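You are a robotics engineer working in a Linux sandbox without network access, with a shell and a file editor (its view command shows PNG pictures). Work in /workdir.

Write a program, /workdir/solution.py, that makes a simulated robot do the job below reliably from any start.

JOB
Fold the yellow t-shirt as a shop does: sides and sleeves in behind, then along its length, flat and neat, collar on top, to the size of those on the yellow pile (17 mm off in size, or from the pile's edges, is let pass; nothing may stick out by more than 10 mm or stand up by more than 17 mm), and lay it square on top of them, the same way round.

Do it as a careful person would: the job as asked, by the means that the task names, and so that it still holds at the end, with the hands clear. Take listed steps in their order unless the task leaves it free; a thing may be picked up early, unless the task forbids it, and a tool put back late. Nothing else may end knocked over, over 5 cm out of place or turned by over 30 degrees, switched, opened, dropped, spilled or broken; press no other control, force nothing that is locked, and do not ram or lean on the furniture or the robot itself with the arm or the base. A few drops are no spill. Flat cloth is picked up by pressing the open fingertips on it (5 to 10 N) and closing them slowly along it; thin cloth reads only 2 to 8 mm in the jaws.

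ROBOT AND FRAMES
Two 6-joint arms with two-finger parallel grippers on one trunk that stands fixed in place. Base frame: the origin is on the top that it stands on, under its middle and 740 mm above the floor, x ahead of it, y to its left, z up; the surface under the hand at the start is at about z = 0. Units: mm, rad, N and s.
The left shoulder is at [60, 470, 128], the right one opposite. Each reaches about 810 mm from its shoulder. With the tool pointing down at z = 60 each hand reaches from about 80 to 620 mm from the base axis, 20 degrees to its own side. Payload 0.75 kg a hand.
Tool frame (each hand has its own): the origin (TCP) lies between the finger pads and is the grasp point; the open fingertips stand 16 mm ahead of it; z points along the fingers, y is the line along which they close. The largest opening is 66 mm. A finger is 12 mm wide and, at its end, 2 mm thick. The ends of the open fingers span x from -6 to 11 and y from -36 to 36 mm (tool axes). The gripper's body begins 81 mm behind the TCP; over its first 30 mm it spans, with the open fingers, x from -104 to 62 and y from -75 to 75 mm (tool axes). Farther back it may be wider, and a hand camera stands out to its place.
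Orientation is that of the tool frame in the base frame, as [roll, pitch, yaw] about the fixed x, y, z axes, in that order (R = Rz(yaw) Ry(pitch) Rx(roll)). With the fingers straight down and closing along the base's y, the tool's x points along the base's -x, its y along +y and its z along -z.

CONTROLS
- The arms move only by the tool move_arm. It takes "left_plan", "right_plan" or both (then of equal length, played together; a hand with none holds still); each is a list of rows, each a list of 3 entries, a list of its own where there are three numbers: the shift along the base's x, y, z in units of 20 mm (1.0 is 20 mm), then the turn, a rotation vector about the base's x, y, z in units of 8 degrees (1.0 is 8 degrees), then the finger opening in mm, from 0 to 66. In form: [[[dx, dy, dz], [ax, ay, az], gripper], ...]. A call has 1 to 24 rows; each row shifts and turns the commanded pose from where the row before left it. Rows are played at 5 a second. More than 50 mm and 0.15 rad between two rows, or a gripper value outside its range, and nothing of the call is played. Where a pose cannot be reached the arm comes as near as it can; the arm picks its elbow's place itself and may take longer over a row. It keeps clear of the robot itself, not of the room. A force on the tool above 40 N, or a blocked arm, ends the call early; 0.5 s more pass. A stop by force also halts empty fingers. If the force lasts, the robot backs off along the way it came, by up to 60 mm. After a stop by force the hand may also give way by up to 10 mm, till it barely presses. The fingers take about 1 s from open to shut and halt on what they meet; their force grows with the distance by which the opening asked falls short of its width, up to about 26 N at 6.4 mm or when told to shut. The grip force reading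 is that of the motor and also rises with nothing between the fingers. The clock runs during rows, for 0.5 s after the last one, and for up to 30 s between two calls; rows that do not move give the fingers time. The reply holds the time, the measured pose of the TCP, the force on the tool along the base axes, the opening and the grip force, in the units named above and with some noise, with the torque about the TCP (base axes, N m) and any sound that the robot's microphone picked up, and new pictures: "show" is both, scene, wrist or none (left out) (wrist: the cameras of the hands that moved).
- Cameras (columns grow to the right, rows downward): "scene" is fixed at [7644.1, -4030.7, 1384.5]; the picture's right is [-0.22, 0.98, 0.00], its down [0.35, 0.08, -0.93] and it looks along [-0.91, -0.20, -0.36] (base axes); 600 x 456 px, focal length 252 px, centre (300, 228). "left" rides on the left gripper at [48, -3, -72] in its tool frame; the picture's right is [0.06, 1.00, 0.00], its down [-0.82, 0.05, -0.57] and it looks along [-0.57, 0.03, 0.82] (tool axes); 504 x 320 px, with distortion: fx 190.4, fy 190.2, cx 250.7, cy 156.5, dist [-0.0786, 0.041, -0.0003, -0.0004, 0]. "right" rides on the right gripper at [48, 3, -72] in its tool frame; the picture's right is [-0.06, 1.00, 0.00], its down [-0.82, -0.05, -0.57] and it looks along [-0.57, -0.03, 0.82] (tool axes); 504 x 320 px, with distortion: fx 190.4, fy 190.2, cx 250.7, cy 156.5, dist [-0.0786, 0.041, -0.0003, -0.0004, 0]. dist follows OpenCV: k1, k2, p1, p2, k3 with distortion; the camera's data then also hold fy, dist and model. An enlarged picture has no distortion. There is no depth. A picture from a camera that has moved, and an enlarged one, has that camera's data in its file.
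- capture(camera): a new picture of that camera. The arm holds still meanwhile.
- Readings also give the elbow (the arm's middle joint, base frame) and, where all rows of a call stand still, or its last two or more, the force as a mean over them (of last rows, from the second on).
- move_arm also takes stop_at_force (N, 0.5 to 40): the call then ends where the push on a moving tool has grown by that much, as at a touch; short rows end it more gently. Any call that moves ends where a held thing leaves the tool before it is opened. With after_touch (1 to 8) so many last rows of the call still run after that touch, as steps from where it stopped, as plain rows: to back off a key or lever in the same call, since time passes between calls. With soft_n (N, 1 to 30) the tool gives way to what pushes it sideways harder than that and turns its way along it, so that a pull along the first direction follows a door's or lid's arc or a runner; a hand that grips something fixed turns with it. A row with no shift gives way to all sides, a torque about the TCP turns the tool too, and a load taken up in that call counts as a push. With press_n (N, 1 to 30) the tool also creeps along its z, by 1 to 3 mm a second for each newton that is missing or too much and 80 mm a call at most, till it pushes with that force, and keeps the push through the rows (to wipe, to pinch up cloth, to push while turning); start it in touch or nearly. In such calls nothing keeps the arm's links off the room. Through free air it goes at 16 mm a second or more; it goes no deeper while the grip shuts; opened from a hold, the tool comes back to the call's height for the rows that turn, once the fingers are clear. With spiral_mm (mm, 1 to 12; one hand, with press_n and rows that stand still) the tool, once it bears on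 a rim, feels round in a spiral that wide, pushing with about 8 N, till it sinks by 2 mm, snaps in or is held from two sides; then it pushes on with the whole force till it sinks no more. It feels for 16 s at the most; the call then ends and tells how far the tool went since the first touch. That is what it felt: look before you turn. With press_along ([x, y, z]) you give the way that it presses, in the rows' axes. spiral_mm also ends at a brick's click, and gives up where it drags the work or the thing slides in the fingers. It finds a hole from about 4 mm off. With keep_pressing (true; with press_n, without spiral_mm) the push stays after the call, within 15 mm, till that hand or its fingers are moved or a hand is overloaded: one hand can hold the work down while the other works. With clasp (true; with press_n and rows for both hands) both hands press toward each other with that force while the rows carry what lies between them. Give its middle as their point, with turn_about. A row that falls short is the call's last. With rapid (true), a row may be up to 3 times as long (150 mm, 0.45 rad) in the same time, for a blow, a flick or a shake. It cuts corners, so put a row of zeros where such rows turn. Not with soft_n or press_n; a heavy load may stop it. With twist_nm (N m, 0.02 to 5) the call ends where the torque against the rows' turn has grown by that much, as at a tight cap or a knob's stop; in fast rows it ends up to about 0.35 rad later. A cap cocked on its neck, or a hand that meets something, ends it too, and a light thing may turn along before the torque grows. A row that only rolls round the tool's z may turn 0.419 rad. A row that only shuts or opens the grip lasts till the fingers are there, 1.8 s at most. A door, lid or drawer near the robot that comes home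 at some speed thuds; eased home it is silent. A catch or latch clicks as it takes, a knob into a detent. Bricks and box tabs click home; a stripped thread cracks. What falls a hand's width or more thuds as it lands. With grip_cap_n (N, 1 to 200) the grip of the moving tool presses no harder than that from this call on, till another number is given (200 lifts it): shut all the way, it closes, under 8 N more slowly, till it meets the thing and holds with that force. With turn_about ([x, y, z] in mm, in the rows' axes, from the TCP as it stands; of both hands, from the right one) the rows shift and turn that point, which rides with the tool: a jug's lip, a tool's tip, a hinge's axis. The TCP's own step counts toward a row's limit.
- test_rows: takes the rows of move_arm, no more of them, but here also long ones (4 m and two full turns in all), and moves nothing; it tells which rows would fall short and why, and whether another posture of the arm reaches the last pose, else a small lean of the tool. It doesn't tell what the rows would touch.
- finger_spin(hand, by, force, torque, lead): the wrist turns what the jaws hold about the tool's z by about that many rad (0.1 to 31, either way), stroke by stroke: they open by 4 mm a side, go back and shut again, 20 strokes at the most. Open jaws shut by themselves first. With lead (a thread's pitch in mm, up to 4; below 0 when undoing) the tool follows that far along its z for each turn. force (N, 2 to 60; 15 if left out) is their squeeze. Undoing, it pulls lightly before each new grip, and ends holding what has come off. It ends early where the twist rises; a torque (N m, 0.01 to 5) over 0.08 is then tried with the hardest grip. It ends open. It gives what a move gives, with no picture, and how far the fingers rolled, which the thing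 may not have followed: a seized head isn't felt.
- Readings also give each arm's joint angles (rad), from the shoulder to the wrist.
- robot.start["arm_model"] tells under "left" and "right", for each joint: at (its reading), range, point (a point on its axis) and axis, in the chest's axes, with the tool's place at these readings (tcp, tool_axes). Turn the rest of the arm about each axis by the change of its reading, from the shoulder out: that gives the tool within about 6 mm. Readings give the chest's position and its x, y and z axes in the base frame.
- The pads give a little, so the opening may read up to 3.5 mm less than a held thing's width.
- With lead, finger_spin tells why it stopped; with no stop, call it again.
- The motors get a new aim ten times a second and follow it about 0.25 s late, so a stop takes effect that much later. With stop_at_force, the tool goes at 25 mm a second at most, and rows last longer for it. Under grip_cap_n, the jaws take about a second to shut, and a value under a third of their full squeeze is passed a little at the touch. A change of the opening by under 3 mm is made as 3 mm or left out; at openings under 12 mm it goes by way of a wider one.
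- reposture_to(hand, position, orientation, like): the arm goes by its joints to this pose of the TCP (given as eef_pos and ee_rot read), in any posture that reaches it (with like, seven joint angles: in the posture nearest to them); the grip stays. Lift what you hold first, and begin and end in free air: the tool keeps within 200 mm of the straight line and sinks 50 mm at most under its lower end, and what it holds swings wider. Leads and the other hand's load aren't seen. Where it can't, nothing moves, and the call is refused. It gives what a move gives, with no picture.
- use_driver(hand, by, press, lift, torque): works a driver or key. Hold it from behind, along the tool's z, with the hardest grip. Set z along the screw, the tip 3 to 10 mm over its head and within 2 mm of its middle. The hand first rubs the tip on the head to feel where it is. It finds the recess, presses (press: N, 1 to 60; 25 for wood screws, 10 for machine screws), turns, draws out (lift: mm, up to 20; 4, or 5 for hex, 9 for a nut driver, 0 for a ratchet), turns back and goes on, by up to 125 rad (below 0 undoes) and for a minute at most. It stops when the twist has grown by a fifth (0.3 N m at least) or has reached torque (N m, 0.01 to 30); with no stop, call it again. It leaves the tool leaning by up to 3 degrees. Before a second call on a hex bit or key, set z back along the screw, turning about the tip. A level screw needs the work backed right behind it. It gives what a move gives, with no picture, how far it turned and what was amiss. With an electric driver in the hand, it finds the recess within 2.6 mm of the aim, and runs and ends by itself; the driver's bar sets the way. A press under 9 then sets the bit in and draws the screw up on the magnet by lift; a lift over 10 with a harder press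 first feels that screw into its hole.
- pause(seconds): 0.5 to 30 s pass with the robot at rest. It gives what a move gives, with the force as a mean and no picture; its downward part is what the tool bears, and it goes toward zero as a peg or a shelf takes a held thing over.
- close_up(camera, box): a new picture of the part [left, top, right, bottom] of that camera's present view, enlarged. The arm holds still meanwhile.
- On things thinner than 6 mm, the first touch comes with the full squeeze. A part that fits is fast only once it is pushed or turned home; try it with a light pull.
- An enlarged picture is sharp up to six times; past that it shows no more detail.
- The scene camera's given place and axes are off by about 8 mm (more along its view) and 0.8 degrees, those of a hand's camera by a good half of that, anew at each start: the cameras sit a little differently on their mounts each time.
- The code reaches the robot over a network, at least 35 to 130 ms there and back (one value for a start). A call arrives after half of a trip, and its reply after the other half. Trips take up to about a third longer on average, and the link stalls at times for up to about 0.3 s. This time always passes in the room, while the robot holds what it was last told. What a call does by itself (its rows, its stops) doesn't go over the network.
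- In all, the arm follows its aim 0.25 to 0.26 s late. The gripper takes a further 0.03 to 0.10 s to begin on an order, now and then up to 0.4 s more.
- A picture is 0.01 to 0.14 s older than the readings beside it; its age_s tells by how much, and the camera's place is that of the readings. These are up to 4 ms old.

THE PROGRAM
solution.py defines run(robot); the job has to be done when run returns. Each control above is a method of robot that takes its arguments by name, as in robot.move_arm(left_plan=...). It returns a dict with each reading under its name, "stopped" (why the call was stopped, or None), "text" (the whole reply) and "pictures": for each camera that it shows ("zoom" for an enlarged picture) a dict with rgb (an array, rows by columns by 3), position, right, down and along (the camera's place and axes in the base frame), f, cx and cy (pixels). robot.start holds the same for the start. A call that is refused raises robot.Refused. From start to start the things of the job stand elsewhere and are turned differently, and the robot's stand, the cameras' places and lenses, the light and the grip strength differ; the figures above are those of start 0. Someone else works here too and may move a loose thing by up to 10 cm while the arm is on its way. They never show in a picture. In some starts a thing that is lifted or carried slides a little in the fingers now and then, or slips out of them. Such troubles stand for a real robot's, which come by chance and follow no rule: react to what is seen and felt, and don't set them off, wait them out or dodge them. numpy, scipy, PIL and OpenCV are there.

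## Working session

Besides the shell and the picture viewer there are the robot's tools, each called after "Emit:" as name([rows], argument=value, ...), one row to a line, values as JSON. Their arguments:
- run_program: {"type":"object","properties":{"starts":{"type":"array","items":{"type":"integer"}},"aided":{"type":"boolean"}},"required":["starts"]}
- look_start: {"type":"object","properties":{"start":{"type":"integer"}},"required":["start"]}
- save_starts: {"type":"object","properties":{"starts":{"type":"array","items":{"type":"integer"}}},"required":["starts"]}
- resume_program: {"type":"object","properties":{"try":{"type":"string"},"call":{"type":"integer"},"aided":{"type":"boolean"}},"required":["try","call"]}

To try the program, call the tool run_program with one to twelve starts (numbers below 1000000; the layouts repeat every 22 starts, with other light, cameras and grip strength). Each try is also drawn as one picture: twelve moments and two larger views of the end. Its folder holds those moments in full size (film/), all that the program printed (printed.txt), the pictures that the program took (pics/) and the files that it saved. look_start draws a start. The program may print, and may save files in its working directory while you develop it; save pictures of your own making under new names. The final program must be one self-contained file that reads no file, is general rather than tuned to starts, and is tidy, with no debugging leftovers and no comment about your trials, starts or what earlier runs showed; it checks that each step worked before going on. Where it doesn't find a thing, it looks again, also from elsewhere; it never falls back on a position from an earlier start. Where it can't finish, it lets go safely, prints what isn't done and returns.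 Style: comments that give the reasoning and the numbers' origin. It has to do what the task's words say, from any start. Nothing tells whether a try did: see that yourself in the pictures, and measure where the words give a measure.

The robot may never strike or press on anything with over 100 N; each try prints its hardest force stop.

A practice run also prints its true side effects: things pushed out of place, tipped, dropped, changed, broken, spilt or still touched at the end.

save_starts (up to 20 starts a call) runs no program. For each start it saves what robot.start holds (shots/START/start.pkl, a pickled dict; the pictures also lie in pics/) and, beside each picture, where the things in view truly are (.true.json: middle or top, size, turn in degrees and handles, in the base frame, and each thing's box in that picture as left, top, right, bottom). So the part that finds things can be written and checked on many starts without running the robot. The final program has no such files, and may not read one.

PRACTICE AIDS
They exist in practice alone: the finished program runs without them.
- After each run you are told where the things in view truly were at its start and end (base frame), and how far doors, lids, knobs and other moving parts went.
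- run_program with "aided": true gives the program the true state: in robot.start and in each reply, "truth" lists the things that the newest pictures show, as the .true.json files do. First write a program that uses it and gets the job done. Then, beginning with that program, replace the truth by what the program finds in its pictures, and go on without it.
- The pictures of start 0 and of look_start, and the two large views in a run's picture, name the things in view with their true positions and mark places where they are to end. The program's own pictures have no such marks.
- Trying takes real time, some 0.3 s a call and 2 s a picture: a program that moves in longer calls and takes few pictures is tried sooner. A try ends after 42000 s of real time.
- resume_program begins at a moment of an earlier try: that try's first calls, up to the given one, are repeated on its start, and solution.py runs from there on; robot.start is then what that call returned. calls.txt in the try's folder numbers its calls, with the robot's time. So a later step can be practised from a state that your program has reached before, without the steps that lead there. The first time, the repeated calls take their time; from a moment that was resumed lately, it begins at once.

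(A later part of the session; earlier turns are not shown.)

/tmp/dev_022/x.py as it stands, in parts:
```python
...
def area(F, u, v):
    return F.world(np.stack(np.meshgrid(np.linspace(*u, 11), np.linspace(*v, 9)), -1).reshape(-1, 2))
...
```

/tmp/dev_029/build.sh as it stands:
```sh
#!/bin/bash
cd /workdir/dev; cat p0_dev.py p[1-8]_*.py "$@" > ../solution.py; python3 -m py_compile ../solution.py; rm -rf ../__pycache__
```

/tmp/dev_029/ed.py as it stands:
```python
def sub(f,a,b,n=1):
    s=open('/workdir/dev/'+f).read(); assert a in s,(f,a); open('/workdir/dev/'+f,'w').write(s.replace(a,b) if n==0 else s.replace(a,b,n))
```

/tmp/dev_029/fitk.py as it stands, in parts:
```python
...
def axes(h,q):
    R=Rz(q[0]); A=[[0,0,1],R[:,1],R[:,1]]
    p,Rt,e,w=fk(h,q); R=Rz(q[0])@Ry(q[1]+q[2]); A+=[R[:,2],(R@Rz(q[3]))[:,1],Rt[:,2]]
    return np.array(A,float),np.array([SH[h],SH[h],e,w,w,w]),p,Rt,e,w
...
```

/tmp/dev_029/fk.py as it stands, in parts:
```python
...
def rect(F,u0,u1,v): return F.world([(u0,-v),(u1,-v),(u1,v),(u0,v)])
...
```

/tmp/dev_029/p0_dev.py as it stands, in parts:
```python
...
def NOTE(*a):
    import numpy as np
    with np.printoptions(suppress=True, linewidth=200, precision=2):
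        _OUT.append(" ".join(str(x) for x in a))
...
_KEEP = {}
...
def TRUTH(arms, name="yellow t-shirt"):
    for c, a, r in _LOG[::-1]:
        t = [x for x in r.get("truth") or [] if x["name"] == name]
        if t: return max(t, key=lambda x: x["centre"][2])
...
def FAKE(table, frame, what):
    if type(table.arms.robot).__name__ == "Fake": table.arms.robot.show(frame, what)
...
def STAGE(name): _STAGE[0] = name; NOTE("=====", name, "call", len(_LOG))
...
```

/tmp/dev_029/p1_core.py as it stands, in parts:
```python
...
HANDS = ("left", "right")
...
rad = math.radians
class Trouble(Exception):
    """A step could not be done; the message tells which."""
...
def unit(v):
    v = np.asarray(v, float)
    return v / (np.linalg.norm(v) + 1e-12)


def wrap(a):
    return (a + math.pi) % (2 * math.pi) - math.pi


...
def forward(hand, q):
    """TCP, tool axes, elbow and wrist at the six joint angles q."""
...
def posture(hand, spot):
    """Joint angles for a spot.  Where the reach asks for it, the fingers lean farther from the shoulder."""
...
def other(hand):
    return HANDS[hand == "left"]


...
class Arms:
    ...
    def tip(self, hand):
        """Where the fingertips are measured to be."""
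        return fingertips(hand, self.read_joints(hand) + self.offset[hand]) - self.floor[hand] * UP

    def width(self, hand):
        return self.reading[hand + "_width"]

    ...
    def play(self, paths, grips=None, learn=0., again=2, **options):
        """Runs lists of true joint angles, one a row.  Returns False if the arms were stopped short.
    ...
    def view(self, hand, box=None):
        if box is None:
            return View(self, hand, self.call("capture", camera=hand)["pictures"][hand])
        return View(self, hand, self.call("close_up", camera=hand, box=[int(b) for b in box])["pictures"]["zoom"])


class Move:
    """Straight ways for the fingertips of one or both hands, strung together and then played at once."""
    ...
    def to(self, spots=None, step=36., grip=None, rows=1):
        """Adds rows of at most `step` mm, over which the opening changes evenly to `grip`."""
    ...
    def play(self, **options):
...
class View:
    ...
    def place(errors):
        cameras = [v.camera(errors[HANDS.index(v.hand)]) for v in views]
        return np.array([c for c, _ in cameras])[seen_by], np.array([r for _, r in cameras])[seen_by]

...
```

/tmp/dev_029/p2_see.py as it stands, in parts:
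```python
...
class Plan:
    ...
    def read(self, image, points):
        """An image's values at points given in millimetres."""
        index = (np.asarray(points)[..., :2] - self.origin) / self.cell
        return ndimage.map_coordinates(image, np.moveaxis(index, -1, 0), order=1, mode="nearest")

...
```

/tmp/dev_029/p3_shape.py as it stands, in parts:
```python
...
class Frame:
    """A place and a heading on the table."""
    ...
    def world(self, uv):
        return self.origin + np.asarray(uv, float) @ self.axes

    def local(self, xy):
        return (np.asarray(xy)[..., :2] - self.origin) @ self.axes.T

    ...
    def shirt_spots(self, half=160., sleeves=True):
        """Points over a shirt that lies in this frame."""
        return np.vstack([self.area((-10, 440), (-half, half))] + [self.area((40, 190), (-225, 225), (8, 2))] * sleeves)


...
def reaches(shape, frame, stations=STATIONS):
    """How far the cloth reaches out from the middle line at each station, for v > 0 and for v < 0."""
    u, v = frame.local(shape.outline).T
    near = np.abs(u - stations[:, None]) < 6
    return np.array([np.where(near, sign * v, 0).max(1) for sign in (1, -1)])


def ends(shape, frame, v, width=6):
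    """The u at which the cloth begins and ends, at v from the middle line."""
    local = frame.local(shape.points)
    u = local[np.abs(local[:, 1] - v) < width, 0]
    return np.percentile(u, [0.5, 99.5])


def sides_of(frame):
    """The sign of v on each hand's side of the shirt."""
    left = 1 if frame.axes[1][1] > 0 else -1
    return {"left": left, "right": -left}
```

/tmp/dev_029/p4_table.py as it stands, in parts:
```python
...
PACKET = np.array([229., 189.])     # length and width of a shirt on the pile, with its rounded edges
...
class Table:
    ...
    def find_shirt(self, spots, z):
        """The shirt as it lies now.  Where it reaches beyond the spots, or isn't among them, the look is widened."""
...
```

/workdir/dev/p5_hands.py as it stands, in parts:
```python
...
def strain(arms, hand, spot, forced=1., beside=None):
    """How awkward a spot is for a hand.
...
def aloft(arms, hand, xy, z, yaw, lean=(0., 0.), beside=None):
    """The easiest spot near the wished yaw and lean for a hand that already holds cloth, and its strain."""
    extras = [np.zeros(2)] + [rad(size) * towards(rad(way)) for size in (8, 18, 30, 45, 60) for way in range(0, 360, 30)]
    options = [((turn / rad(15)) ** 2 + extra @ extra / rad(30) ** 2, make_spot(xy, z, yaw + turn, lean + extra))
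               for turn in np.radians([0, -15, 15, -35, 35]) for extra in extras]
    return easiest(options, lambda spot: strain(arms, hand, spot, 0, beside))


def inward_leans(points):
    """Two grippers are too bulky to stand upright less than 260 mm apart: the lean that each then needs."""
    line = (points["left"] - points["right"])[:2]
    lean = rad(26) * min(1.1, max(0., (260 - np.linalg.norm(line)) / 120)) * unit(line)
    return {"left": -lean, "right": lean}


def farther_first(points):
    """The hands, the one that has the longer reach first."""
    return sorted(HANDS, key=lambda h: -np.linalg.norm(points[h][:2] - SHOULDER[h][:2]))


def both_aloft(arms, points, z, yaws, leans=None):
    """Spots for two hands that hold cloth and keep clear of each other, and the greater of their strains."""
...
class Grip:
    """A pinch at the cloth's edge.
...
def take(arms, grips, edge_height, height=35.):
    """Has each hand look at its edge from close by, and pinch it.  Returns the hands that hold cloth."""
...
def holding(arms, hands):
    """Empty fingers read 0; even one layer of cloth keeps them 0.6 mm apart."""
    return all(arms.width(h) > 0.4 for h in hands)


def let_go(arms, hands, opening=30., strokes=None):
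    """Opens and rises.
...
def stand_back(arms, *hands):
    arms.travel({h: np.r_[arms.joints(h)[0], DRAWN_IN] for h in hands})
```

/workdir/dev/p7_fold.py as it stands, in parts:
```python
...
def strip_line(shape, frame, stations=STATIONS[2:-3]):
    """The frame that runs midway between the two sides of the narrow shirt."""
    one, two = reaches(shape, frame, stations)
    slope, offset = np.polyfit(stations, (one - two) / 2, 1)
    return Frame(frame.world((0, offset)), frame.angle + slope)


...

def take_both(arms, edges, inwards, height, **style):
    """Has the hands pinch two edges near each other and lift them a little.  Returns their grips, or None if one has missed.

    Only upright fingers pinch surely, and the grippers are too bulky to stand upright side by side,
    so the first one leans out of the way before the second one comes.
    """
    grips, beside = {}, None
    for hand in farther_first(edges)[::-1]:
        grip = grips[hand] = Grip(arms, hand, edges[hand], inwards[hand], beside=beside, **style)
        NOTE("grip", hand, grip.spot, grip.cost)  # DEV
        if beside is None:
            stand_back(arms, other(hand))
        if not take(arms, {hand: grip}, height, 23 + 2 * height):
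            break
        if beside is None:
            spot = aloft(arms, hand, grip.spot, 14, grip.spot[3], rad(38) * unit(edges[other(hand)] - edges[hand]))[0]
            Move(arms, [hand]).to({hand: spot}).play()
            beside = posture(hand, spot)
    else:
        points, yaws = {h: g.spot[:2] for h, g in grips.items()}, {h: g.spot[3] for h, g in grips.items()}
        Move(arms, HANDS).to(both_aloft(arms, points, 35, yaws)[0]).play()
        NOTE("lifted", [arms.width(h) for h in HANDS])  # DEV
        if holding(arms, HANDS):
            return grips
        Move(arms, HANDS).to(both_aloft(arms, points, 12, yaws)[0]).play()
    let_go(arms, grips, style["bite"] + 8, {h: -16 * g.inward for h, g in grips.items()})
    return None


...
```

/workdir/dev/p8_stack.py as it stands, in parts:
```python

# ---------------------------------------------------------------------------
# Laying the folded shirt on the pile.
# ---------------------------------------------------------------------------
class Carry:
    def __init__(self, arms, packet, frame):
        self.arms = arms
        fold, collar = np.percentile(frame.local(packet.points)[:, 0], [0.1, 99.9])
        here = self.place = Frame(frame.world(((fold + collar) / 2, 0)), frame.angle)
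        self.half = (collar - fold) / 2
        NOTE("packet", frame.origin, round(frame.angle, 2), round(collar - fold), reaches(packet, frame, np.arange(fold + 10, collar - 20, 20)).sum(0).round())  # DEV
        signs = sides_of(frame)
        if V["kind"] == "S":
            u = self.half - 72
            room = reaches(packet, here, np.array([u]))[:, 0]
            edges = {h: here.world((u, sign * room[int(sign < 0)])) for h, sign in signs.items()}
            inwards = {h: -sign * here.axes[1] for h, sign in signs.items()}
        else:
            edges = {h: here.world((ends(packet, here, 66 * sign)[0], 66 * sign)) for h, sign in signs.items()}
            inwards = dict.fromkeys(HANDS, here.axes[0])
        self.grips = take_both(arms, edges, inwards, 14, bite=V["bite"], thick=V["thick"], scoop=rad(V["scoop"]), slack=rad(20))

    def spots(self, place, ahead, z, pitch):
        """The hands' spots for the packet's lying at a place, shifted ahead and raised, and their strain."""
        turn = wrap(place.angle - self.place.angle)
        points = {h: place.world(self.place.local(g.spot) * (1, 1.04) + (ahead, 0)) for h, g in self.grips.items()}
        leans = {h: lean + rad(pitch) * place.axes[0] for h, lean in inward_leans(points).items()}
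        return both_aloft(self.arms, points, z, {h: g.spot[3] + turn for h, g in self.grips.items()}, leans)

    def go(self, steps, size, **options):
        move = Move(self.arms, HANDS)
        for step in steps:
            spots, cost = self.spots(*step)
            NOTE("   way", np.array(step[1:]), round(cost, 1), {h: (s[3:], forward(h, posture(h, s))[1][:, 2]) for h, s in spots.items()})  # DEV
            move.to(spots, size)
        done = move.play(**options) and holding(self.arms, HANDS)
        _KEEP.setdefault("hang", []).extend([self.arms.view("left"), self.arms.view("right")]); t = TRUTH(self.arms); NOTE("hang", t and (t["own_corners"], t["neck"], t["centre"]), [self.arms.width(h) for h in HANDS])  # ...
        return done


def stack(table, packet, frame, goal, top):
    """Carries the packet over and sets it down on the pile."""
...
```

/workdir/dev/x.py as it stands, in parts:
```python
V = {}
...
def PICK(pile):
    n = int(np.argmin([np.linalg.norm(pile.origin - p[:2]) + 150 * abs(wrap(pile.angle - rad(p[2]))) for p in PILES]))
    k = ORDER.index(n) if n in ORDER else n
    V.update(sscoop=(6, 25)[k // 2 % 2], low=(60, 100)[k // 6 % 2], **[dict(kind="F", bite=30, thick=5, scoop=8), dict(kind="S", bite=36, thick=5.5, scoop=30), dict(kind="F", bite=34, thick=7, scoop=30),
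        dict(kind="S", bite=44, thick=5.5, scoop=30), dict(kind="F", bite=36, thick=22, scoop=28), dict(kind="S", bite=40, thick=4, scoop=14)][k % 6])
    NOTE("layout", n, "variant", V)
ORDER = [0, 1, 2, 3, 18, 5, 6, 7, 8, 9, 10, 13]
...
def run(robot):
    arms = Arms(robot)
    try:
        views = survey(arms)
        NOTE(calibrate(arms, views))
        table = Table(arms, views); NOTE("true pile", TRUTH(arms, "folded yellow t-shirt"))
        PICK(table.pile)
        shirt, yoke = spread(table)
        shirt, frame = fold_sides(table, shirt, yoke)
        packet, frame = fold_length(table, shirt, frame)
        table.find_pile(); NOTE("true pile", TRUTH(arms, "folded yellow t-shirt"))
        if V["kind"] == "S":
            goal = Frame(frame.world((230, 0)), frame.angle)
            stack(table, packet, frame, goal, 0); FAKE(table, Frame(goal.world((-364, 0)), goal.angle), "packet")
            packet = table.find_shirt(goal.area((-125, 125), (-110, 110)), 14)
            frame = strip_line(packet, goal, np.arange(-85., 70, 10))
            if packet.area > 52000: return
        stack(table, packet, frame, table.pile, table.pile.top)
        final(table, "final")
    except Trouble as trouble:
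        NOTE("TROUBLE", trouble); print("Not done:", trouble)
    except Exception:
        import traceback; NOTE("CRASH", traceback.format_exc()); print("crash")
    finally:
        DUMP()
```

```bash
cd /workdir; for s in 242 244 248 252 260 250; do echo "== $s"; sed -n '/===== stack/,$p' runs/030_start$s/log.txt | grep -E "^(packet|pinched|lifted|hang|final|  slid|  edge)" | cut -c1-260; done
```

```text
== 242
packet [120.35 139.68] -0.12 208 [208. 209. 206. 204. 205. 202. 196. 192. 193.]
  edge left -1.0 74
pinched {'left': ([422.7, 166.5, 4.6], 8.9, 2.2)}
  slid left [-2.76 -4.23]
  edge right -1.0 74
pinched {'right': ([403.8, 50.3, 7.1], 7.2, -0.0)}
  slid right [-5.8   3.11]
lifted [8.4, 6.7]
hang ([[269.0, -107.0, 21.0], [318.0, -187.0, 47.0], [296.0, -144.0, 59.0], [252.0, -113.0, 114.0]], [280.0, -113.0, 22.0], [288.0, -132.0, 123.0]) [8.2, 6.7]
hang ([[235.0, -122.0, 74.0], [264.0, -219.0, 84.0], [234.0, -183.0, 71.0], [156.0, -169.0, 67.0]], [252.0, -137.0, 67.0], [172.0, -201.0, 84.0]) [8.2, 6.7]
hang ([[216.0, -125.0, 74.0], [252.0, -219.0, 84.0], [219.0, -186.0, 72.0], [141.0, -176.0, 67.0]], [233.0, -138.0, 67.0], [158.0, -208.0, 77.0]) [7.7, 6.5]
final top 101.0 local [[79.0, 108.0], [-101.0, 100.0], [-101.0, -90.0], [92.0, -94.0]] own [[89.0, 46.0], [68.0, -52.0], [59.0, -7.0], [-1.0, 43.0]] neck [96.63 25.55]
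== 244
packet [104.1  177.86] -0.19 223 [163. 178. 183. 181. 181. 182. 184. 185. 182. 180.]
  edge left -3.0 74
pinched {'left': ([411.7, 184.3, 2.3], 7.7, 0.4)}
  slid left [-4.16 -1.88]
  edge right -4.0 74
pinched {'right': ([403.4, 64.7, 3.6], 7.0, 1.2)}
  slid right [-3.05  3.35]
lifted [6.8, 6.8]
hang ([[397.0, -132.0, 73.0], [410.0, -167.0, 53.0], [416.0, -184.0, 106.0], [394.0, -95.0, 159.0]], [416.0, -126.0, 51.0], [413.0, -138.0, 155.0]) [6.6, 6.6]
hang ([[346.0, -140.0, 76.0], [352.0, -192.0, 74.0], [307.0, -208.0, 71.0], [267.0, -111.0, 71.0]], [368.0, -138.0, 57.0], [268.0, -166.0, 84.0]) [6.6, 6.6]
hang ([[330.0, -137.0, 76.0], [338.0, -189.0, 74.0], [294.0, -207.0, 71.0], [249.0, -111.0, 71.0]], [356.0, -134.0, 64.0], [251.0, -167.0, 78.0]) [6.8, 6.6]
final top 101.0 local [[-105.0, 85.0], [-97.0, -76.0], [107.0, -63.0], [89.0, 106.0]] own [[77.0, 24.0], [77.0, -29.0], [31.0, -41.0], [1.0, 61.0]] neck [103.47  23.23]
== 248
packet [150.28 204.98] -0.27 227 [166. 196. 195. 195. 208. 212. 210. 205. 198. 186.]
  edge left -1.0 74
pinched {'left': ([482.3, 181.2, 3.5], 7.6, 1.1)}
  slid left [0.16 1.23]
  edge right 16.0 74
pinched {'right': ([442.7, 61.5, 4.6], 4.8, -0.1)}
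  slid right [-6.43  1.53]
lifted [6.9, 4.6]
hang ([[341.0, -192.0, 43.0], [334.0, -254.0, 23.0], [328.0, -257.0, 83.0], [411.0, -148.0, 114.0]], [368.0, -208.0, 34.0], [360.0, -210.0, 134.0]) [6.9, 3.0]
hang ([[307.0, -174.0, 78.0], [308.0, -249.0, 77.0], [249.0, -243.0, 71.0], [262.0, -91.0, 78.0]], [316.0, -207.0, 69.0], [223.0, -173.0, 87.0]) [6.9, 3.0]
hang ([[297.0, -169.0, 79.0], [296.0, -247.0, 80.0], [239.0, -241.0, 71.0], [248.0, -88.0, 76.0]], [304.0, -204.0, 72.0], [208.0, -169.0, 77.0]) [6.9, 3.0]
final top 100.0 local [[-85.0, 103.0], [-107.0, -63.0], [70.0, -117.0], [97.0, 100.0]] own [[88.0, 27.0], [105.0, -48.0], [47.0, -56.0], [22.0, 96.0]] neck [102.46  -5.77]
== 252
packet [119.07 135.89] -0.19 218 [177. 178. 179. 179. 180. 182. 181. 177. 170. 166.]
  edge left -1.0 74
pinched {'left': ([434.1, 139.0, 3.7], 7.3, 5.9)}
  slid left [-0.4  -2.92]
  edge right 13.0 74
pinched {'right': ([427.0, 15.5, 5.8], 8.2, 3.2)}
  slid right [-3.35  2.22]
lifted [6.9, 7.3]
hang ([[346.0, -202.0, 45.0], [364.0, -259.0, 50.0], [392.0, -283.0, 91.0], [358.0, -167.0, 120.0]], [382.0, -236.0, 27.0], [359.0, -229.0, 132.0]) [6.9, 7.3]
hang ([[292.0, -180.0, 75.0], [293.0, -242.0, 74.0], [260.0, -269.0, 92.0], [221.0, -143.0, 76.0]], [318.0, -208.0, 70.0], [216.0, -209.0, 90.0]) [6.9, 7.3]
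hang ([[279.0, -176.0, 75.0], [280.0, -240.0, 74.0], [245.0, -266.0, 91.0], [206.0, -141.0, 72.0]], [305.0, -204.0, 73.0], [201.0, -207.0, 80.0]) [6.9, 7.3]
final top 104.0 local [[-97.0, 83.0], [-82.0, -76.0], [103.0, -83.0], [102.0, 85.0]] own [[77.0, 42.0], [85.0, -21.0], [52.0, -50.0], [1.0, 70.0]] neck [106.12  16.93]
== 260
packet [140.17 194.72] -0.31 232 [168. 176. 175. 176. 182. 181. 179. 176. 176. 172. 167.]
  edge left -2.0 74
pinched {'left': ([465.8, 158.0, 3.2], 7.4, 4.3)}
  slid left [-0.82 -1.33]
  edge right 37.0 74
pinched {'right': ([453.9, 31.2, 1.4], 1.4, 2.8)}
  slid right [-3.56  2.36]
lifted [6.7, 1.3]
hang ([[386.0, -146.0, 35.0], [359.0, -117.0, 3.0], [387.0, -187.0, 43.0], [337.0, -74.0, 85.0]], [426.0, -140.0, 19.0], [381.0, -139.0, 114.0]) [6.7, 0.5]
hang ([[323.0, -157.0, 76.0], [329.0, -106.0, 58.0], [352.0, -185.0, 63.0], [233.0, -114.0, 70.0]], [351.0, -148.0, 67.0], [262.0, -192.0, 88.0]) [6.7, 0.5]
hang ([[307.0, -159.0, 76.0], [316.0, -107.0, 70.0], [340.0, -187.0, 64.0], [216.0, -121.0, 69.0]], [338.0, -151.0, 74.0], [248.0, -199.0, 80.0]) [6.7, 0.5]
final top 109.0 local [[125.0, 70.0], [-85.0, 91.0], [-68.0, -59.0], [83.0, -110.0]] own [[86.0, 30.0], [119.0, 71.0], [101.0, -11.0], [27.0, 109.0]] neck [116.19  21.51]
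== 250
packet [128.91 190.54] -0.2 238 [135. 189. 191. 192. 192. 209. 222. 214. 192. 167. 140.]
  edge left 1.0 74
pinched {'left': ([459.6, 190.3, 3.6], 8.0, 0.6)}
  slid left [-0.89  0.36]
  edge right 15.0 74
pinched {'right': ([421.3, 71.5, 3.0], 2.2, 1.6)}
  slid right [-9.85  2.53]
lifted [7.4, 2.2]
hang ([[399.0, -285.0, 94.0], [355.0, -320.0, 86.0], [399.0, -297.0, 77.0], [451.0, -253.0, 115.0]], [459.0, -314.0, 75.0], [401.0, -285.0, 160.0]) [7.4, 2.0]
hang ([[301.0, -221.0, 80.0], [267.0, -270.0, 71.0], [323.0, -231.0, 79.0], [342.0, -164.0, 64.0]], [368.0, -230.0, 42.0], [264.0, -193.0, 89.0]) [7.4, 2.0]
hang ([[296.0, -216.0, 79.0], [262.0, -266.0, 71.0], [317.0, -225.0, 81.0], [336.0, -158.0, 63.0]], [367.0, -227.0, 51.0], [256.0, -186.0, 79.0]) [7.4, 2.0]
final top 107.0 local [[-94.0, 101.0], [-90.0, -74.0], [125.0, -72.0], [121.0, 105.0]] own [[56.0, 21.0], [59.0, -39.0], [79.0, 26.0], [54.0, 91.0]] neck [119.34  55.13]
```

```bash
cd /workdir/dev; cat fk.py dryall.sh t41.py t40.py t46.py; cat off.py | head -60
```

```text
from fake import *
s=int(sys.argv[2]); T=fake_table(s%22); P=Plan((0,0),850,2.)
base=np.where((T.plan.read(T.margin,P.xy)>-5)[...,None],200,np.array([120,100,90])).astype(np.uint8)
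def poly(m,pts,c): cv2.fillPoly(m,[((np.array(pts)-P.origin)/P.cell)[:,::-1].round().astype(np.int32)],c)
def rect(F,u0,u1,v): return F.world([(u0,-v),(u1,-v),(u1,v),(u0,v)])
Y=(230,190,70)
top=np.zeros(P.shape+(3,),np.uint8); poly(top,rect(T.pile,-110,104,90),Y); poly(top,rect(T.pile,-15,15,65),(110,90,120)); poly(top,rect(T.pile,-65,-42,65),(110,90,120))
def show(R,F,what):
    m=base.copy(); h=np.vstack([HALF_YOKE,[(48,150),(95,222),(170,185),(165,153),(430,153)]])
    if what=='heap':
        a=np.linspace(0,6.28,30); poly(m,F.world(np.c_[120*np.cos(a),85*np.sin(a)]),Y)
    else: poly(m,{'flat':F.world(np.vstack([h,h[::-1]*[1,-1]])),'strip':rect(F,0,430,91),'packet':rect(F,250,478,93)}[what],Y)
    R.tex=(P,m); R.top=top
Fake.show=show
H={0:-12,1:-46,2:1,3:-26,4:9,5:-19,6:-38,7:-53,8:-50,9:8,10:-19,11:-8,12:-57,13:0,14:6,15:-34,16:-26,17:148,18:-10,19:-47,20:-38,21:-52}
os.makedirs(f'/tmp/dry/{s}',exist_ok=True);os.chdir(f'/tmp/dry/{s}')
exec(compile(open('/workdir/dev/'+sys.argv[1]).read(),'x','exec'),off.__dict__)
R=Fake(s); R.show(Frame(PL[str(s%22)][3:],rad(H[s%22]-22)),'heap'); t=time.time(); off.run(R); print(s,'sim time',round(R.t),'cpu',round(time.time()-t))
#!/bin/bash
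cd /workdir/dev; export OMP_NUM_THREADS=1 OPENBLAS_NUM_THREADS=1
echo "$@" | tr ' ' '\n' | xargs -P2 -I{} sh -c 'python3 fk.py x.py {} > /tmp/dry/out{}.txt 2>&1'
for s in "$@"; do echo "--- $(tail -1 /tmp/dry/out$s.txt | cut -c1-150)  FAKE: $(grep FAKE /tmp/dry/out$s.txt | awk '{print $2,$3,$NF}' | sed 's/\[array.*,//' | sort | uniq -c | tr -s ' ' | tr '\n' ';' | cut -c1-200)"
awk '/^=====/{st=$2" "$NF} /^TIGHT|TROUBLE|NO CLEAR/{print "   ",st,substr($0,1,80)} /===== fetch/{print "    fetch"}' /tmp/dry/$s/log.txt | awk '!(/TIGHT/ && $5>8 && $7>4 && $9<30 && $11>-0.05)' | head -6; done
# final views in the pile's true frame
from t18 import *
R=sys.argv[1]; ims=[];lab=[]
for a in sys.argv[2].split(','):
    s,*key=a.split(':'); key=(key or ['final'])[0]; L,K=load(f'{R}_start{s}' if '_' not in s else s)
    if key not in K: continue
    T=K[key+'_T']; t=K['pile_T']; F=Frame(t['centre'][:2],rad(t['yaw']+90))
    P2=Plan(t['centre'],np.array([170,160]),1.)
    m=P2.mosaic(K[key][:4],80)[0]
    g=m[...,:2].mean(2); m=m*(1+1.0*(g-cv2.GaussianBlur(g,(0,0),16))/np.maximum(g,30))[...,None]
    im=marks(grid(m*.95,P2,100),P2,T); out=[im]
    if '-h' in sys.argv:
        P=Plan(t['centre'],np.array([170,160]),1.25); H,q,n=relief(P,K[key],np.r_[0,np.arange(63,126,3.)])
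        c=cv2.applyColorMap(np.clip((H-62)*255/50,0,255).astype(np.uint8),cv2.COLORMAP_TURBO)[...,::-1]*np.clip(q/.4,0,1)[...,None]
        out.append(cv2.resize(grid(c,P,1000),im.shape[1::-1]))
    for x in out: cv2.polylines(x,[np.array([px(P2,F.world((a*114.5,b*94.5))) for a,b in ((1,1),(1,-1),(-1,-1),(-1,1))])],True,(0,160,0),1)
    ims+=out; lab+=[f'{s} {key} top {T["top_z"]-62}','' ][:len(out)]
save('/tmp/a.png',tile(ims,int(sys.argv[3]) if len(sys.argv)>3 else 4,lab))
# t40.py RUN s[:a:b],s... [cols] [cell]: the 'seen' list as plan pictures
from off import *
R=sys.argv[1]; ims=[];lab=[]; cols=int(sys.argv[3]) if len(sys.argv)>3 else 8; cell=float(sys.argv[4]) if len(sys.argv)>4 else 2.5
def enh(m,k=1.0,s=16):
    g=m[...,:2].mean(2); return m*(1+k*(g-cv2.GaussianBlur(g,(0,0),s))/np.maximum(g,30))[...,None]
for a in sys.argv[2].split(','):
    s,*r=a.split(':'); L,K=load(f'{R}_start{s}'); S=list(enumerate(K['seen']))
    if len(r)==2: S=S[int(r[0] or 0):int(r[1] or 999)]
    elif len(r)==1: S=[S[int(i)] for i in r[0].split('+')]
    for i,e in S:
        o=e['outline']; c=(o.max(0)+o.min(0))/2
        P=Plan(c,np.array([285,255]) if cell>1.2 else np.array([255,190]) if cell>.9 else np.array([160,150]),cell)
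        im=marks(grid(enh(P.mosaic(e['views'],e['z'])[0],1,20/cell)*.95,P,200),P,e['T'])
        for p in o[::2]: cv2.circle(im,px(P,p),0,(0,120,0))
        ims.append(im); lab.append(f"{s}.{i} {e['stage'].replace('hang heap=','')} c{e['call']}")
    if '-r' in sys.argv:
        while len(ims)%cols: ims.append(np.zeros((2,2,3))); lab.append('')
save('/tmp/a.png',tile(ims,cols,lab))
# t46.py RUN s,...: first strip, last strip, packet indices for t40
from off import *
R=sys.argv[1]; out=[[],[],[],[]]
for s in sys.argv[2].split(','):
    st=[l.split()[2] for l in open(f'/workdir/runs/{R}_start{s}/log.txt') if l.startswith('seen')]
    last=lambda *n: max([i for i,x in enumerate(st) if x in n],default=None)
    for o,i in zip(out,(last('hang'),last('side'),last('side','smooth'),last('length'))):
        if i is not None: o.append(f'{s}:{i}')
print(','.join(out['flat side strip packet'.split().index(sys.argv[3])]))
# offline helpers
import sys, os, glob, json
for f in ['p0_dev.py']+sorted(glob.glob('/workdir/dev/p[1-8]_*.py')):
    exec(compile(open(os.path.join('/workdir/dev',f)).read(),f,'exec'))
np.set_printoptions(suppress=True,linewidth=200,precision=2)
class FakeRobot:
    def __init__(s,start): s.start=start
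def UNPACK(x):
    if isinstance(x,list): return [UNPACK(y) for y in x]
    if isinstance(x,dict):
        if '__view__' in x:
            v=View.__new__(View); v.fellow=np.r_[0,DRAWN_IN]; v.unhidden=None; v.layers=None; v.gain=np.ones(3,np.float32); v.__dict__.update(x['__view__'])
            if v.rgb.ndim<3: v.rgb=np.ascontiguousarray(cv2.imdecode(v.rgb,1)[...,::-1])
            return v
        return {k:UNPACK(v) for k,v in x.items()}
    return x
def load(run):
    L,K=pickle.load(open(f'/workdir/runs/{run}/log.pkl','rb')); return L,UNPACK(K)
def save(path,img): cv2.imwrite(path,np.ascontiguousarray(np.clip(img,0,255).astype(np.uint8)[...,::-1]))
def tile(ims,cols,labels=None):
    ims=[np.clip(i if i.ndim==3 else np.dstack([i]*3),0,255).astype(np.uint8) for i in ims]
    h=max(i.shape[0] for i in ims);w=max(i.shape[1] for i in ims)
    W=np.zeros((h*((len(ims)+cols-1)//cols),w*cols,3),np.uint8)
    for k,i in enumerate(ims):
        y,x=(k//cols)*h,(k%cols)*w; W[y:y+i.shape[0],x:x+i.shape[1]]=i
        if labels: cv2.putText(W,str(labels[k]),(x+3,y+14),0,.5,(255,0,255),1,cv2.LINE_AA)
    return W
def grid(img,P,step=50):
    """plan image turned so that x is up and y is left, with a labelled grid"""
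    im=np.ascontiguousarray(np.clip(img,0,255).astype(np.uint8)[::-1,::-1]); H,W=im.shape[:2]
    x0,y0=P.origin; x1,y1=P.xy[-1,-1]
    for x in range(int(np.ceil(x0/step))*step,int(x1)+1,step):
        r=int(round((x1-x)/P.cell)); cv2.putText(im,str(x),(1,r-2),0,.35,(200,0,0),1,cv2.LINE_AA)
        for y in range(int(np.ceil(y0/step))*step,int(y1)+1,step):
            c=int(round((y1-y)/P.cell)); cv2.drawMarker(im,(c,r),(255,0,0),cv2.MARKER_CROSS,5)
    for y in range(int(np.ceil(y0/step))*step,int(y1)+1,step):
        cv2.putText(im,str(y),(int((y1-y)/P.cell)+2,H-3),0,.35,(200,0,0),1,cv2.LINE_AA)
    return im
def px(P,xy):
    x1,y1=P.xy[-1,-1]; return (int(round((y1-xy[1])/P.cell)),int(round((x1-xy[0])/P.cell)))
def marks(im,P,T):
    if not T: return im
    for k,c in enumerate(T['own_corners']+[T['neck']]):
        cv2.circle(im,px(P,c),3,(0,0,255),-1); cv2.putText(im,['h0','h1','s2','s3','n'][k],tuple(np.add(px(P,c),(4,-3)).tolist()),0,.4,(0,0,255),1,cv2.LINE_AA)
    return im
PL=json.load(open('/workdir/dev/piles.json'))
def layout(s):
    L,K=load(f'012_start{s}' if s<11 else f'013_start{s}')
    V=K['scan']+K['survey']; G={h:np.ones(3,np.float32) for h in HANDS}
    for v in V: v.gain=G[v.hand]
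    balance(V); return L,K
def fake_table(s):
    q=PL[str(s)]; p=Pile.__new__(Pile); Frame.__init__(p,q[:2],rad(q[2])); p.top=62
    T=Table.__new__(Table); T.plan=Plan((0,0),850,5.); T.pile=p
    T.margin,T.things=pickle.load(open(f'/tmp/table{s}.pkl','rb'))[:2]
    T.arms=Arms(FakeRobot(pickle.load(open(f'/workdir/shots/{s}/start.pkl','rb')))); T.arms.skyline=T.skyline; T.arms.side=-1 if s==17 else 1
    return T
```

```bash
cd /workdir/dev; cp -r /workdir/dev /tmp/dev_030; python3 - <<'EOF'
s=open('p7_fold.py').read()
i=s.index('def take_both(')
s=s[:i]+'''def take_both(arms, edges, inward, height, least, **style):
    """Has the hands pinch two places of an edge and lift them a little.

    Returns their grips, or None if one of them holds less than the least thickness.  Only upright fingers
    pinch surely, and the grippers are too bulky to stand upright side by side, so the first one leans out
    of the way before the second one comes.
    """
    grips, beside = {}, None
    for hand in farther_first(edges)[::-1]:
        grip = grips[hand] = Grip(arms, hand, edges[hand], inward, beside=beside, **style)
        NOTE("grip", hand, grip.spot, grip.cost)  # DEV
        if beside is None:
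            stand_back(arms, other(hand))
        if not take(arms, {hand: grip}, height, 23 + 2 * height) or arms.width(hand) < least:
            break
        if beside is None:
            spot = aloft(arms, hand, grip.spot, 14, grip.spot[3], rad(38) * unit(edges[other(hand)] - edges[hand]))[0]
            Move(arms, [hand]).to({hand: spot}).play()
            beside = posture(hand, spot)
    else:
        points, yaws = {h: g.spot[:2] for h, g in grips.items()}, {h: g.spot[3] for h, g in grips.items()}
        Move(arms, HANDS).to(both_aloft(arms, points, 35, yaws)[0]).play()
        NOTE("lifted", [arms.width(h) for h in HANDS])  # DEV
        if min(map(arms.width, HANDS)) > least:
            return grips
        Move(arms, HANDS).to(both_aloft(arms, points, 12, yaws)[0]).play()
    let_go(arms, grips, style["bite"] + 8, dict.fromkeys(grips, -16 * inward))
    return None


def fold_length(table, shirt, frame):
    """Folds the narrow shirt's tail up over its back and sleeves.  Returns the packet and its frame."""
    arms, up = table.arms, -frame.axes[0]
    for _ in range(4):
        STAGE("length")  # DEV
        collar, hem = frame.local(shirt.outline)[:, 0].min(), ends(shirt, frame, 0, 60)[1]
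        room = reaches(shirt, frame, np.array([hem - 25]))[:, 0]
        places = {h: sign * np.clip(room[int(sign < 0)] - 20, 62, 72) for h, sign in sides_of(frame).items()}
        edges = {h: frame.world((ends(shirt, frame, v)[1], v)) for h, v in places.items()}
        grips = take_both(arms, edges, up, 6, 2.6, bite=V["hbite"], thick=4.5, scoop=rad(8), slack=rad(25))
        if grips:
            break
        shirt = table.find_shirt(frame.shirt_spots(110, False), 7)
    else:
        raise Trouble("the hem could not be pinched")
    line = collar + PACKET[0] + 2
    held = {h: frame.local(g.spot) for h, g in grips.items()}

    def way(share, z):
        points = {h: frame.world((u + share * 2 * (line - u), v * 1.03)) for h, (u, v) in held.items()}
        spots, cost = both_aloft(arms, points, z, {h: g.spot[3] for h, g in grips.items()},
                                 {h: lean - share * rad(12) * up for h, lean in inward_leans(points).items()})
        NOTE("   way", z, round(cost, 1))  # DEV
        return spots

    move = Move(arms, HANDS)
    for share, z in zip((0.25, 0.52, 0.88), V["arc"]):
        move.to(way(share, z), step=40)
    move.play(learn=1)
    Move(arms, HANDS).to(way(1, 24), step=30).play()
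    NOTE("held at end", [arms.width(h) for h in HANDS], held, collar, hem)  # DEV
    let_go(arms, HANDS, V["hbite"] + 10, dict.fromkeys(HANDS, 20 * up))
    FAKE(table, frame, "packet")  # DEV
    packet = table.find_shirt(frame.area((collar - 10, line + 10), (-110, 110)), 14)
    return packet, strip_line(packet, frame, collar + np.arange(50., 205, 10))
'''
open('p7_fold.py','w').write(s)
open('p8_stack.py','w').write('''

# ---------------------------------------------------------------------------
# Laying the folded shirt on the pile.
# ---------------------------------------------------------------------------
class Carry:
    def __init__(self, arms, packet, frame):
        self.arms = arms
        collar, fold = np.percentile(frame.local(packet.points)[:, 0], [0.1, 99.9])
        self.half = (fold - collar) / 2
        NOTE("packet", frame.origin, round(frame.angle, 2), round(fold - collar), reaches(packet, frame, np.arange(collar + 30, fold - 5, 20)).sum(0).round())  # DEV
        edges = {h: frame.world((ends(packet, frame, 66 * sign)[1], 66 * sign)) for h, sign in sides_of(frame).items()}
        self.grips = take_both(arms, edges, -frame.axes[0], 14, 5.5, bite=V["bite"], thick=5, scoop=rad(8), slack=rad(20))
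        # Where the packet would lie if it were swung over, about the line through the two grips.
        self.place = Frame(frame.world((fold - 2 * V["bite"] + self.half, 0)), frame.angle)

    def spots(self, place, ahead, z, pitch):
        """The hands' spots for the packet's lying at a place, shifted ahead and raised, and their strain."""
        turn = wrap(place.angle - self.place.angle)
        points = {h: place.world(self.place.local(g.spot) * (1, 1.04) + (ahead, 0)) for h, g in self.grips.items()}
        leans = {h: lean + rad(pitch) * place.axes[0] for h, lean in inward_leans(points).items()}
        return both_aloft(self.arms, points, z, {h: g.spot[3] + turn for h, g in self.grips.items()}, leans)

    def go(self, steps, size, **options):
        move = Move(self.arms, HANDS)
        for step in steps:
            spots, cost = self.spots(*step)
            NOTE("   way", np.array(step[1:]), round(cost, 1), {h: (s[3:], forward(h, posture(h, s))[1][:, 2]) for h, s in spots.items()})  # DEV
            move.to(spots, size)
        done = move.play(**options) and holding(self.arms, HANDS)
        _KEEP.setdefault("hang", []).extend([self.arms.view("left"), self.arms.view("right")]); t = TRUTH(self.arms); NOTE("hang", t and (t["own_corners"], t["neck"], t["centre"]), [self.arms.width(h) for h in HANDS], [self.arms.tip(h).round().tolist() for h in HANDS])  # DEV
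        return done


def stack(table, packet, frame, goal, top):
    """Carries the packet over and sets it down on the pile."""
    arms = table.arms
    for _ in range(3):
        STAGE("stack")  # DEV
        carry = Carry(arms, packet, frame)
        here = carry.place
        if carry.grips:
            break
        packet = table.find_shirt(frame.area((-10, 240), (-110, 110)), 14)
        frame = strip_line(packet, frame, np.arange(50., 205, 10))
    else:
        raise Trouble("the folded shirt could not be picked up")
    # A grip that is deeper than the other one comes to lie farther along the packet when that is turned over.
    mean = np.mean([here.local(g.spot)[0] for g in carry.grips.values()])
    NOTE("grips", [here.local(g.spot) for g in carry.grips.values()], carry.half)  # DEV
    for g in carry.grips.values():
        u, v = here.local(g.spot)
        g.spot[:2] = here.world((2 * mean - u, v))
    between = Frame((here.origin + goal.origin) / 2, here.angle + wrap(goal.angle - here.angle) / 2)
    hang = abs(mean) + carry.half + 8
    high = hang + V["high"]
    carry.go([(here, -0.25 * hang, 0.68 * hang, -12), (here, -0.3 * hang, high, 0)], 36)
    carry.go([(between, 0.6 * hang, high, 0), (goal, hang + 35, high, 0)], 36, learn=0.7)
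    carry.go([(goal, 0.65 * hang, hang + 3, 15), (goal, 0.3 * hang, top + 80, 25), (goal, 20, top + 45, 20)], 26, learn=1)
    carry.go([(goal, -6, top + 24, 15), (goal, -6, top + 16, 15)], 16)
    let_go(arms, HANDS, V["bite"] + 10, dict.fromkeys(HANDS, -20 * goal.axes[0]))
    stand_back(arms, *HANDS)
''')
s=open('x.py').read()
i=s.index('    V.update(');j=s.index('    NOTE("layout"')
s=s[:i]+'''    V.update(hbite=(22, 30)[k % 2], arc=((105, 160, 60), (85, 110, 50))[k // 2 % 2], bite=(30, 36)[k // 6 % 2], high=(18, 45, 45)[k % 3])\n'''+s[j:]
i=s.index('        if V["kind"]');j=s.index('        stack(table, packet, frame, table.pile')
s=s[:i]+s[j:]
open('x.py','w').write(s)
s=open('fk.py').read().replace("rect(F,250,478,93)","rect(F,0,226,93)");open('fk.py','w').write(s)
EOF
cat fake.py | head -60; ./dryall.sh 0 1 2 3 5 8 9 13
```

```text
# kinematic stand-in for dry runs: no physics, pictures of a plain table with an optional plan-view texture
from off import *
import off
class Fake:
    class Refused(Exception): pass
    def __init__(s,start=13):
        s.start=pickle.load(open(f'/workdir/shots/{start}/start.pkl','rb')); s.t=0; s.rows=0
        s.start['truth']=json.load(open(f'/workdir/shots/{start}/pics/000_scene.true.json'))['things']
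        s.P={h:(np.array(s.start[h+'_eef_pos']),Rotation.from_euler('xyz',s.start[h+'_ee_rot']).as_matrix()) for h in HANDS}
        s.g={h:66. for h in HANDS}; s.seat={}; s.tex=None
        for h in HANDS:
            p=s.start['pictures'][h]; P,R=s.P[h]
            s.seat[h]=(R.T@(p['position']-P),R.T@np.array([p['right'],p['down'],p['along']]).T)
    def rep(s,**k):
        r=dict(stopped=None,text='',time_s=round(s.t,1),pictures={},truth=s.start['truth'])
        for h in HANDS:
            r[h+'_eef_pos']=s.P[h][0].tolist();r[h+'_ee_rot']=Rotation.from_matrix(s.P[h][1]).as_euler('xyz').tolist()
            r[h+'_width']=max(s.g[h],4);r[h+'_wrist_force']=[0,0,0];r[h+'_grasp_force']=0
            r[h+'_joint angles']=np.insert(inverse(h,*s.P[h])*([-1,1,1,-1,1,-1] if h=='left' else 1),2,0)
        r.update(k);return r
    def move_arm(s,left_plan=None,right_plan=None,rapid=False,press_n=None,stop_at_force=None,**k):
        pl={h:p for h,p in zip(HANDS,(left_plan,right_plan)) if p}
        n={len(p) for p in pl.values()};assert len(n)==1;n=n.pop();assert 1<=n<=24
        assert not(rapid and press_n)
        for i in range(n):
            for h,p in pl.items():
                d,a,g=p[i];m=3 if rapid else 1
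                assert np.linalg.norm(d)*20<=50*m and np.linalg.norm(a)*rad(8)<=.15*m and 0<=g<=66,p[i]
                s.P[h]=(s.P[h][0]+np.array(d)*20,rot(np.array(a)*rad(8))@s.P[h][1]);s.g[h]=g
                q=inverse(h,*s.P[h])
                if not(np.all(q>Q_MIN-[.07,.06,.2,.1,.2,.1]) and np.all(q<Q_MAX+.07)): print('FAKE unreachable',h,q,s.P[h][0],'call',len(off._LOG)+1)
                if pole_gap(h,q)<0: print('FAKE pole',h,s.P[h][0],'call',len(off._LOG)+1)
            if arm_gap({h:inverse(h,*s.P[h]) for h in HANDS})<0: print('FAKE arms',[s.P[h][0] for h in HANDS],'call',len(off._LOG)+1)
        if press_n:
            for h in pl: p,r=s.P[h]; s.P[h]=(at(p,16*-r[2,2]+2),r)
        s.t+=n*.2+.6;return s.rep()
    def pause(s,seconds): s.t+=seconds;return s.rep()
    def pic(s,h,box=None):
        if h=='scene': return s.start['pictures'][h]
        p=dict(s.start['pictures'][h]);P,R=s.P[h];p['position']=P+R@s.seat[h][0];M=R@s.seat[h][1];p['right'],p['down'],p['along']=M.T
        p['dist']=np.zeros(5);p['fy']=p['f']
        if box: z=504/(box[2]-box[0]);p['f']=p['fy']=p['f']*z;p['cx']=(p['cx']-box[0])*z;p['cy']=(p['cy']-box[1])*z
        p['rgb']=np.full((320,504,3),170,np.uint8)
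        if s.tex is not None:
            v,u=np.mgrid[:320,:504];d=np.dstack([(u+.5-p['cx'])/p['f'],(v+.5-p['cy'])/p['f'],np.ones(u.shape)])@M.T
            xy=p['position'][:2]+d[...,:2]*(p['position'][2]/np.maximum(-d[...,2:],1e-3))
            pl,img=s.tex;ij=((xy-pl.origin)/pl.cell).astype(np.float32)
            p['rgb']=cv2.remap(np.clip(img*.85,0,255).astype(np.uint8),ij[...,1],ij[...,0],cv2.INTER_LINEAR,borderValue=(90,80,70))
            xy=p['position'][:2]+d[...,:2]*((p['position'][2]-58)/np.maximum(-d[...,2:],1e-3));ij=((xy-pl.origin)/pl.cell).astype(np.float32)
            t=cv2.remap((s.top*.85).astype(np.uint8),ij[...,1],ij[...,0],cv2.INTER_NEAREST);p['rgb']=np.where(t.any(2,keepdims=True),t,p['rgb'])
        return p
    def capture(s,camera): return s.rep(pictures={camera:s.pic(camera)})
    def close_up(s,camera,box): return s.rep(pictures={'zoom':s.pic(camera,box)})
def dry(exp,start=13,tex=None):
    os.makedirs('/tmp/dry',exist_ok=True);os.chdir('/tmp/dry')
    exec(compile(open('/workdir/dev/'+exp).read(),exp,'exec'),off.__dict__)
    F=Fake(start);F.tex=tex;off.run(F);print('sim time',F.t)
if __name__=='__main__': dry(sys.argv[1],int(sys.argv[2]) if len(sys.argv)>2 else 13)
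--- 0 sim time 215 cpu 18  FAKE: 
    stack 272 TROUBLE the folded shirt could not be picked up
--- 1 sim time 226 cpu 19  FAKE: 
    stack 284 TROUBLE the folded shirt could not be picked up
--- 2 sim time 223 cpu 21  FAKE: 
    hang 72 TIGHT arms 150 pole 11 intrusion 59 joints 0.20
    stack 289 TROUBLE the folded shirt could not be picked up
--- 3 sim time 213 cpu 20  FAKE: 
    stack 302 TROUBLE the folded shirt could not be picked up
--- 5 sim time 223 cpu 19  FAKE: 
    stack 293 TROUBLE the folded shirt could not be picked up
--- 8 sim time 222 cpu 20  FAKE: 
    stack 293 TROUBLE the folded shirt could not be picked up
--- 9 sim time 215 cpu 19  FAKE: 
    stack 271 TROUBLE the folded shirt could not be picked up
--- 13 sim time 217 cpu 19  FAKE: 
    stack 263 TROUBLE the folded shirt could not be picked up
```

```bash
cd /workdir/dev; sed -i "s/max(s.g\[h\],4)/max(s.g[h],7 if off._STAGE[0]=='stack' else 4)/" fake.py; ./dryall.sh 0 1 2 3 4 5 6 7 8 9 10 13 18; grep -h "way\|^grip" /tmp/dry/8/log.txt | cut -c1-100
```

```text
--- 0 sim time 207 cpu 19  FAKE: 
    stack 236 TIGHT arms 45 pole 3 intrusion 44 joints 0.18
--- 1 sim time 216 cpu 19  FAKE: 
--- 2 sim time 210 cpu 22  FAKE: 
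    hang 72 TIGHT arms 150 pole 11 intrusion 59 joints 0.20
--- 3 sim time 204 cpu 21  FAKE: 
    stack 262 TIGHT arms 29 pole -3 intrusion 0 joints 0.40
--- 4 sim time 205 cpu 21  FAKE: 
    hang 72 TIGHT arms 137 pole 14 intrusion 60 joints 0.16
    stack 239 TIGHT arms 32 pole 8 intrusion 43 joints 0.15
--- 5 sim time 217 cpu 20  FAKE: 
--- 6 sim time 212 cpu 21  FAKE: 
--- 7 sim time 216 cpu 20  FAKE: 
--- 8 sim time 218 cpu 20  FAKE: 
--- 9 sim time 210 cpu 19  FAKE: 
    stack 237 TIGHT arms 31 pole 1 intrusion 0 joints 0.30
--- 10 sim time 210 cpu 20  FAKE: 
--- 13 sim time 212 cpu 18  FAKE:  2 unreachable left 243; 3 unreachable left 246;
    stack 226 TIGHT arms 38 pole 171 intrusion 0 joints -0.30
    stack 226 TIGHT arms 35 pole 52 intrusion 0 joints -0.30
--- 18 sim time 213 cpu 18  FAKE: 
grip left [563.06 152.78   0.     4.65  -0.14  -0.34] 1.4269872444340264
grip right [520.55  30.91   0.     1.08   0.13   0.49] 1.1544757620586366
   way 105 0.0
   way 160 0.0
   way 60 0.0
   way 24 0.0
grip left [356.4  227.01   0.     4.45  -0.09   0.02] 0.6176464827637952
grip right [315.18 109.45   0.     1.19   0.04   0.36] 0.5143089543581102
grips [array([-77.16,  66.01]), array([-74.2 , -60.84])] 113.87762121598332
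   way [-49.39 134.34 -12.  ] 0.0 {'right': (array([ 1.19, -0.01,  0.52]), array([-0.01,  0.5 , -0.8
   way [-59.27 242.56   0.  ] 0.0 {'right': (array([1.19, 0.19, 0.45]), array([ 0.21,  0.52, -0.83])
   way [118.54 242.56   0.  ] 0.0 {'left': (array([ 4.33, -0.24, -0.42]), array([-0.13, -0.53, -0.84
   way [232.56 242.56   0.  ] 0.0 {'left': (array([ 4.2 , -0.29, -0.39]), array([ 0.2 , -0.97,  0.13
   way [128.41 200.56  15.  ] 0.0 {'left': (array([ 4.2 , -0.08, -0.54]), array([ 0.05, -0.77, -0.63
   way [ 59.27 142.1   25.  ] 0.0 {'left': (array([ 4.2 ,  0.06, -0.64]), array([ 0.06, -0.6 , -0.8 
   way [ 20.  107.1  20. ] 0.0 {'left': (array([ 4.2 , -0.01, -0.59]), array([-0.01, -0.56, -0.83]))
   way [-6.  86.1 15. ] 0.0 {'left': (array([ 4.2 , -0.08, -0.54]), array([-0.08, -0.51, -0.85])), '
   way [-6.  78.1 15. ] 0.0 {'left': (array([ 4.2 , -0.08, -0.54]), array([-0.08, -0.51, -0.85])), '
```

```bash
cd /workdir/dev; python3 - <<'EOF'
from ed import sub
sub('p8_stack.py','''    carry.go([(between, 0.6 * hang, high, 0), (goal, hang + 35, high, 0)], 36, learn=0.7)
''','''    low = min(high, hang + 25)
    far = next((a for a in hang + np.arange(V["far"], -30, -8) if carry.spots(goal, a, low, 10)[1] < 6), hang - 30)
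    carry.go([(between, 0.6 * hang, high, 0), (goal, far - 15 * (V["high"] > 60), high, 10), (goal, far, low, 10)], 36, learn=0.7)
''')
sub('x.py','high=(18, 45, 45)[k % 3]','high=(45, 85, 85)[k % 3], far=(35, 30, 10)[k % 3]')
EOF
./dryall.sh 13 8; grep -h "way\|^grip" /tmp/dry/13/log.txt | cut -c1-130 | tail -9; ./build.sh x.py
```

```text
--- 13 sim time 212 cpu 18  FAKE:  1 unreachable left 243;
    stack 226 TIGHT arms 38 pole 191 intrusion 0 joints -0.13
    stack 226 TIGHT arms 35 pole 52 intrusion 0 joints -0.08
--- 8 sim time 217 cpu 20  FAKE: 
   way [-58.13 278.77   0.  ] 0.0 {'right': (array([1.21, 0.16, 0.44]), array([ 0.16,  0.43, -0.89])), 'left': (array([ 4.47, -0.1
   way [116.26 278.77   0.  ] 0.0 {'left': (array([ 4.4 , -0.19, -0.43]), array([ 0.01, -0.68, -0.73])), 'right': (array([1.14, 0.
   way [188.77 278.77  10.  ] 0.1 {'left': (array([ 4.34, -0.19, -0.43]), array([ 0.2 , -0.96,  0.21])), 'right': (array([1.08, 0.
   way [203.77 218.77  10.  ] 0.1 {'left': (array([ 4.34,  0.  , -0.38]), array([ 0.31, -0.93,  0.19])), 'right': (array([1.08, 0.
   way [125.95 196.77  15.  ] 0.0 {'left': (array([ 4.34,  0.01, -0.54]), array([ 0.16, -0.86, -0.48])), 'right': (array([1.08, 0.
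   way [ 58.13 142.1   25.  ] 0.0 {'left': (array([ 4.34,  0.16, -0.62]), array([ 0.16, -0.6 , -0.78])), 'right': (array([1.08, 0.
   way [ 20.  107.1  20. ] 0.0 {'left': (array([ 4.34,  0.09, -0.58]), array([ 0.08, -0.55, -0.83])), 'right': (array([1.08, 0.53,
   way [-6.  86.1 15. ] 0.0 {'left': (array([ 4.34,  0.01, -0.54]), array([ 0.01, -0.52, -0.86])), 'right': (array([1.08, 0.45, 0.
   way [-6.  78.1 15. ] 0.0 {'left': (array([ 4.34,  0.01, -0.54]), array([ 0.01, -0.52, -0.86])), 'right': (array([1.08, 0.45, 0.
```

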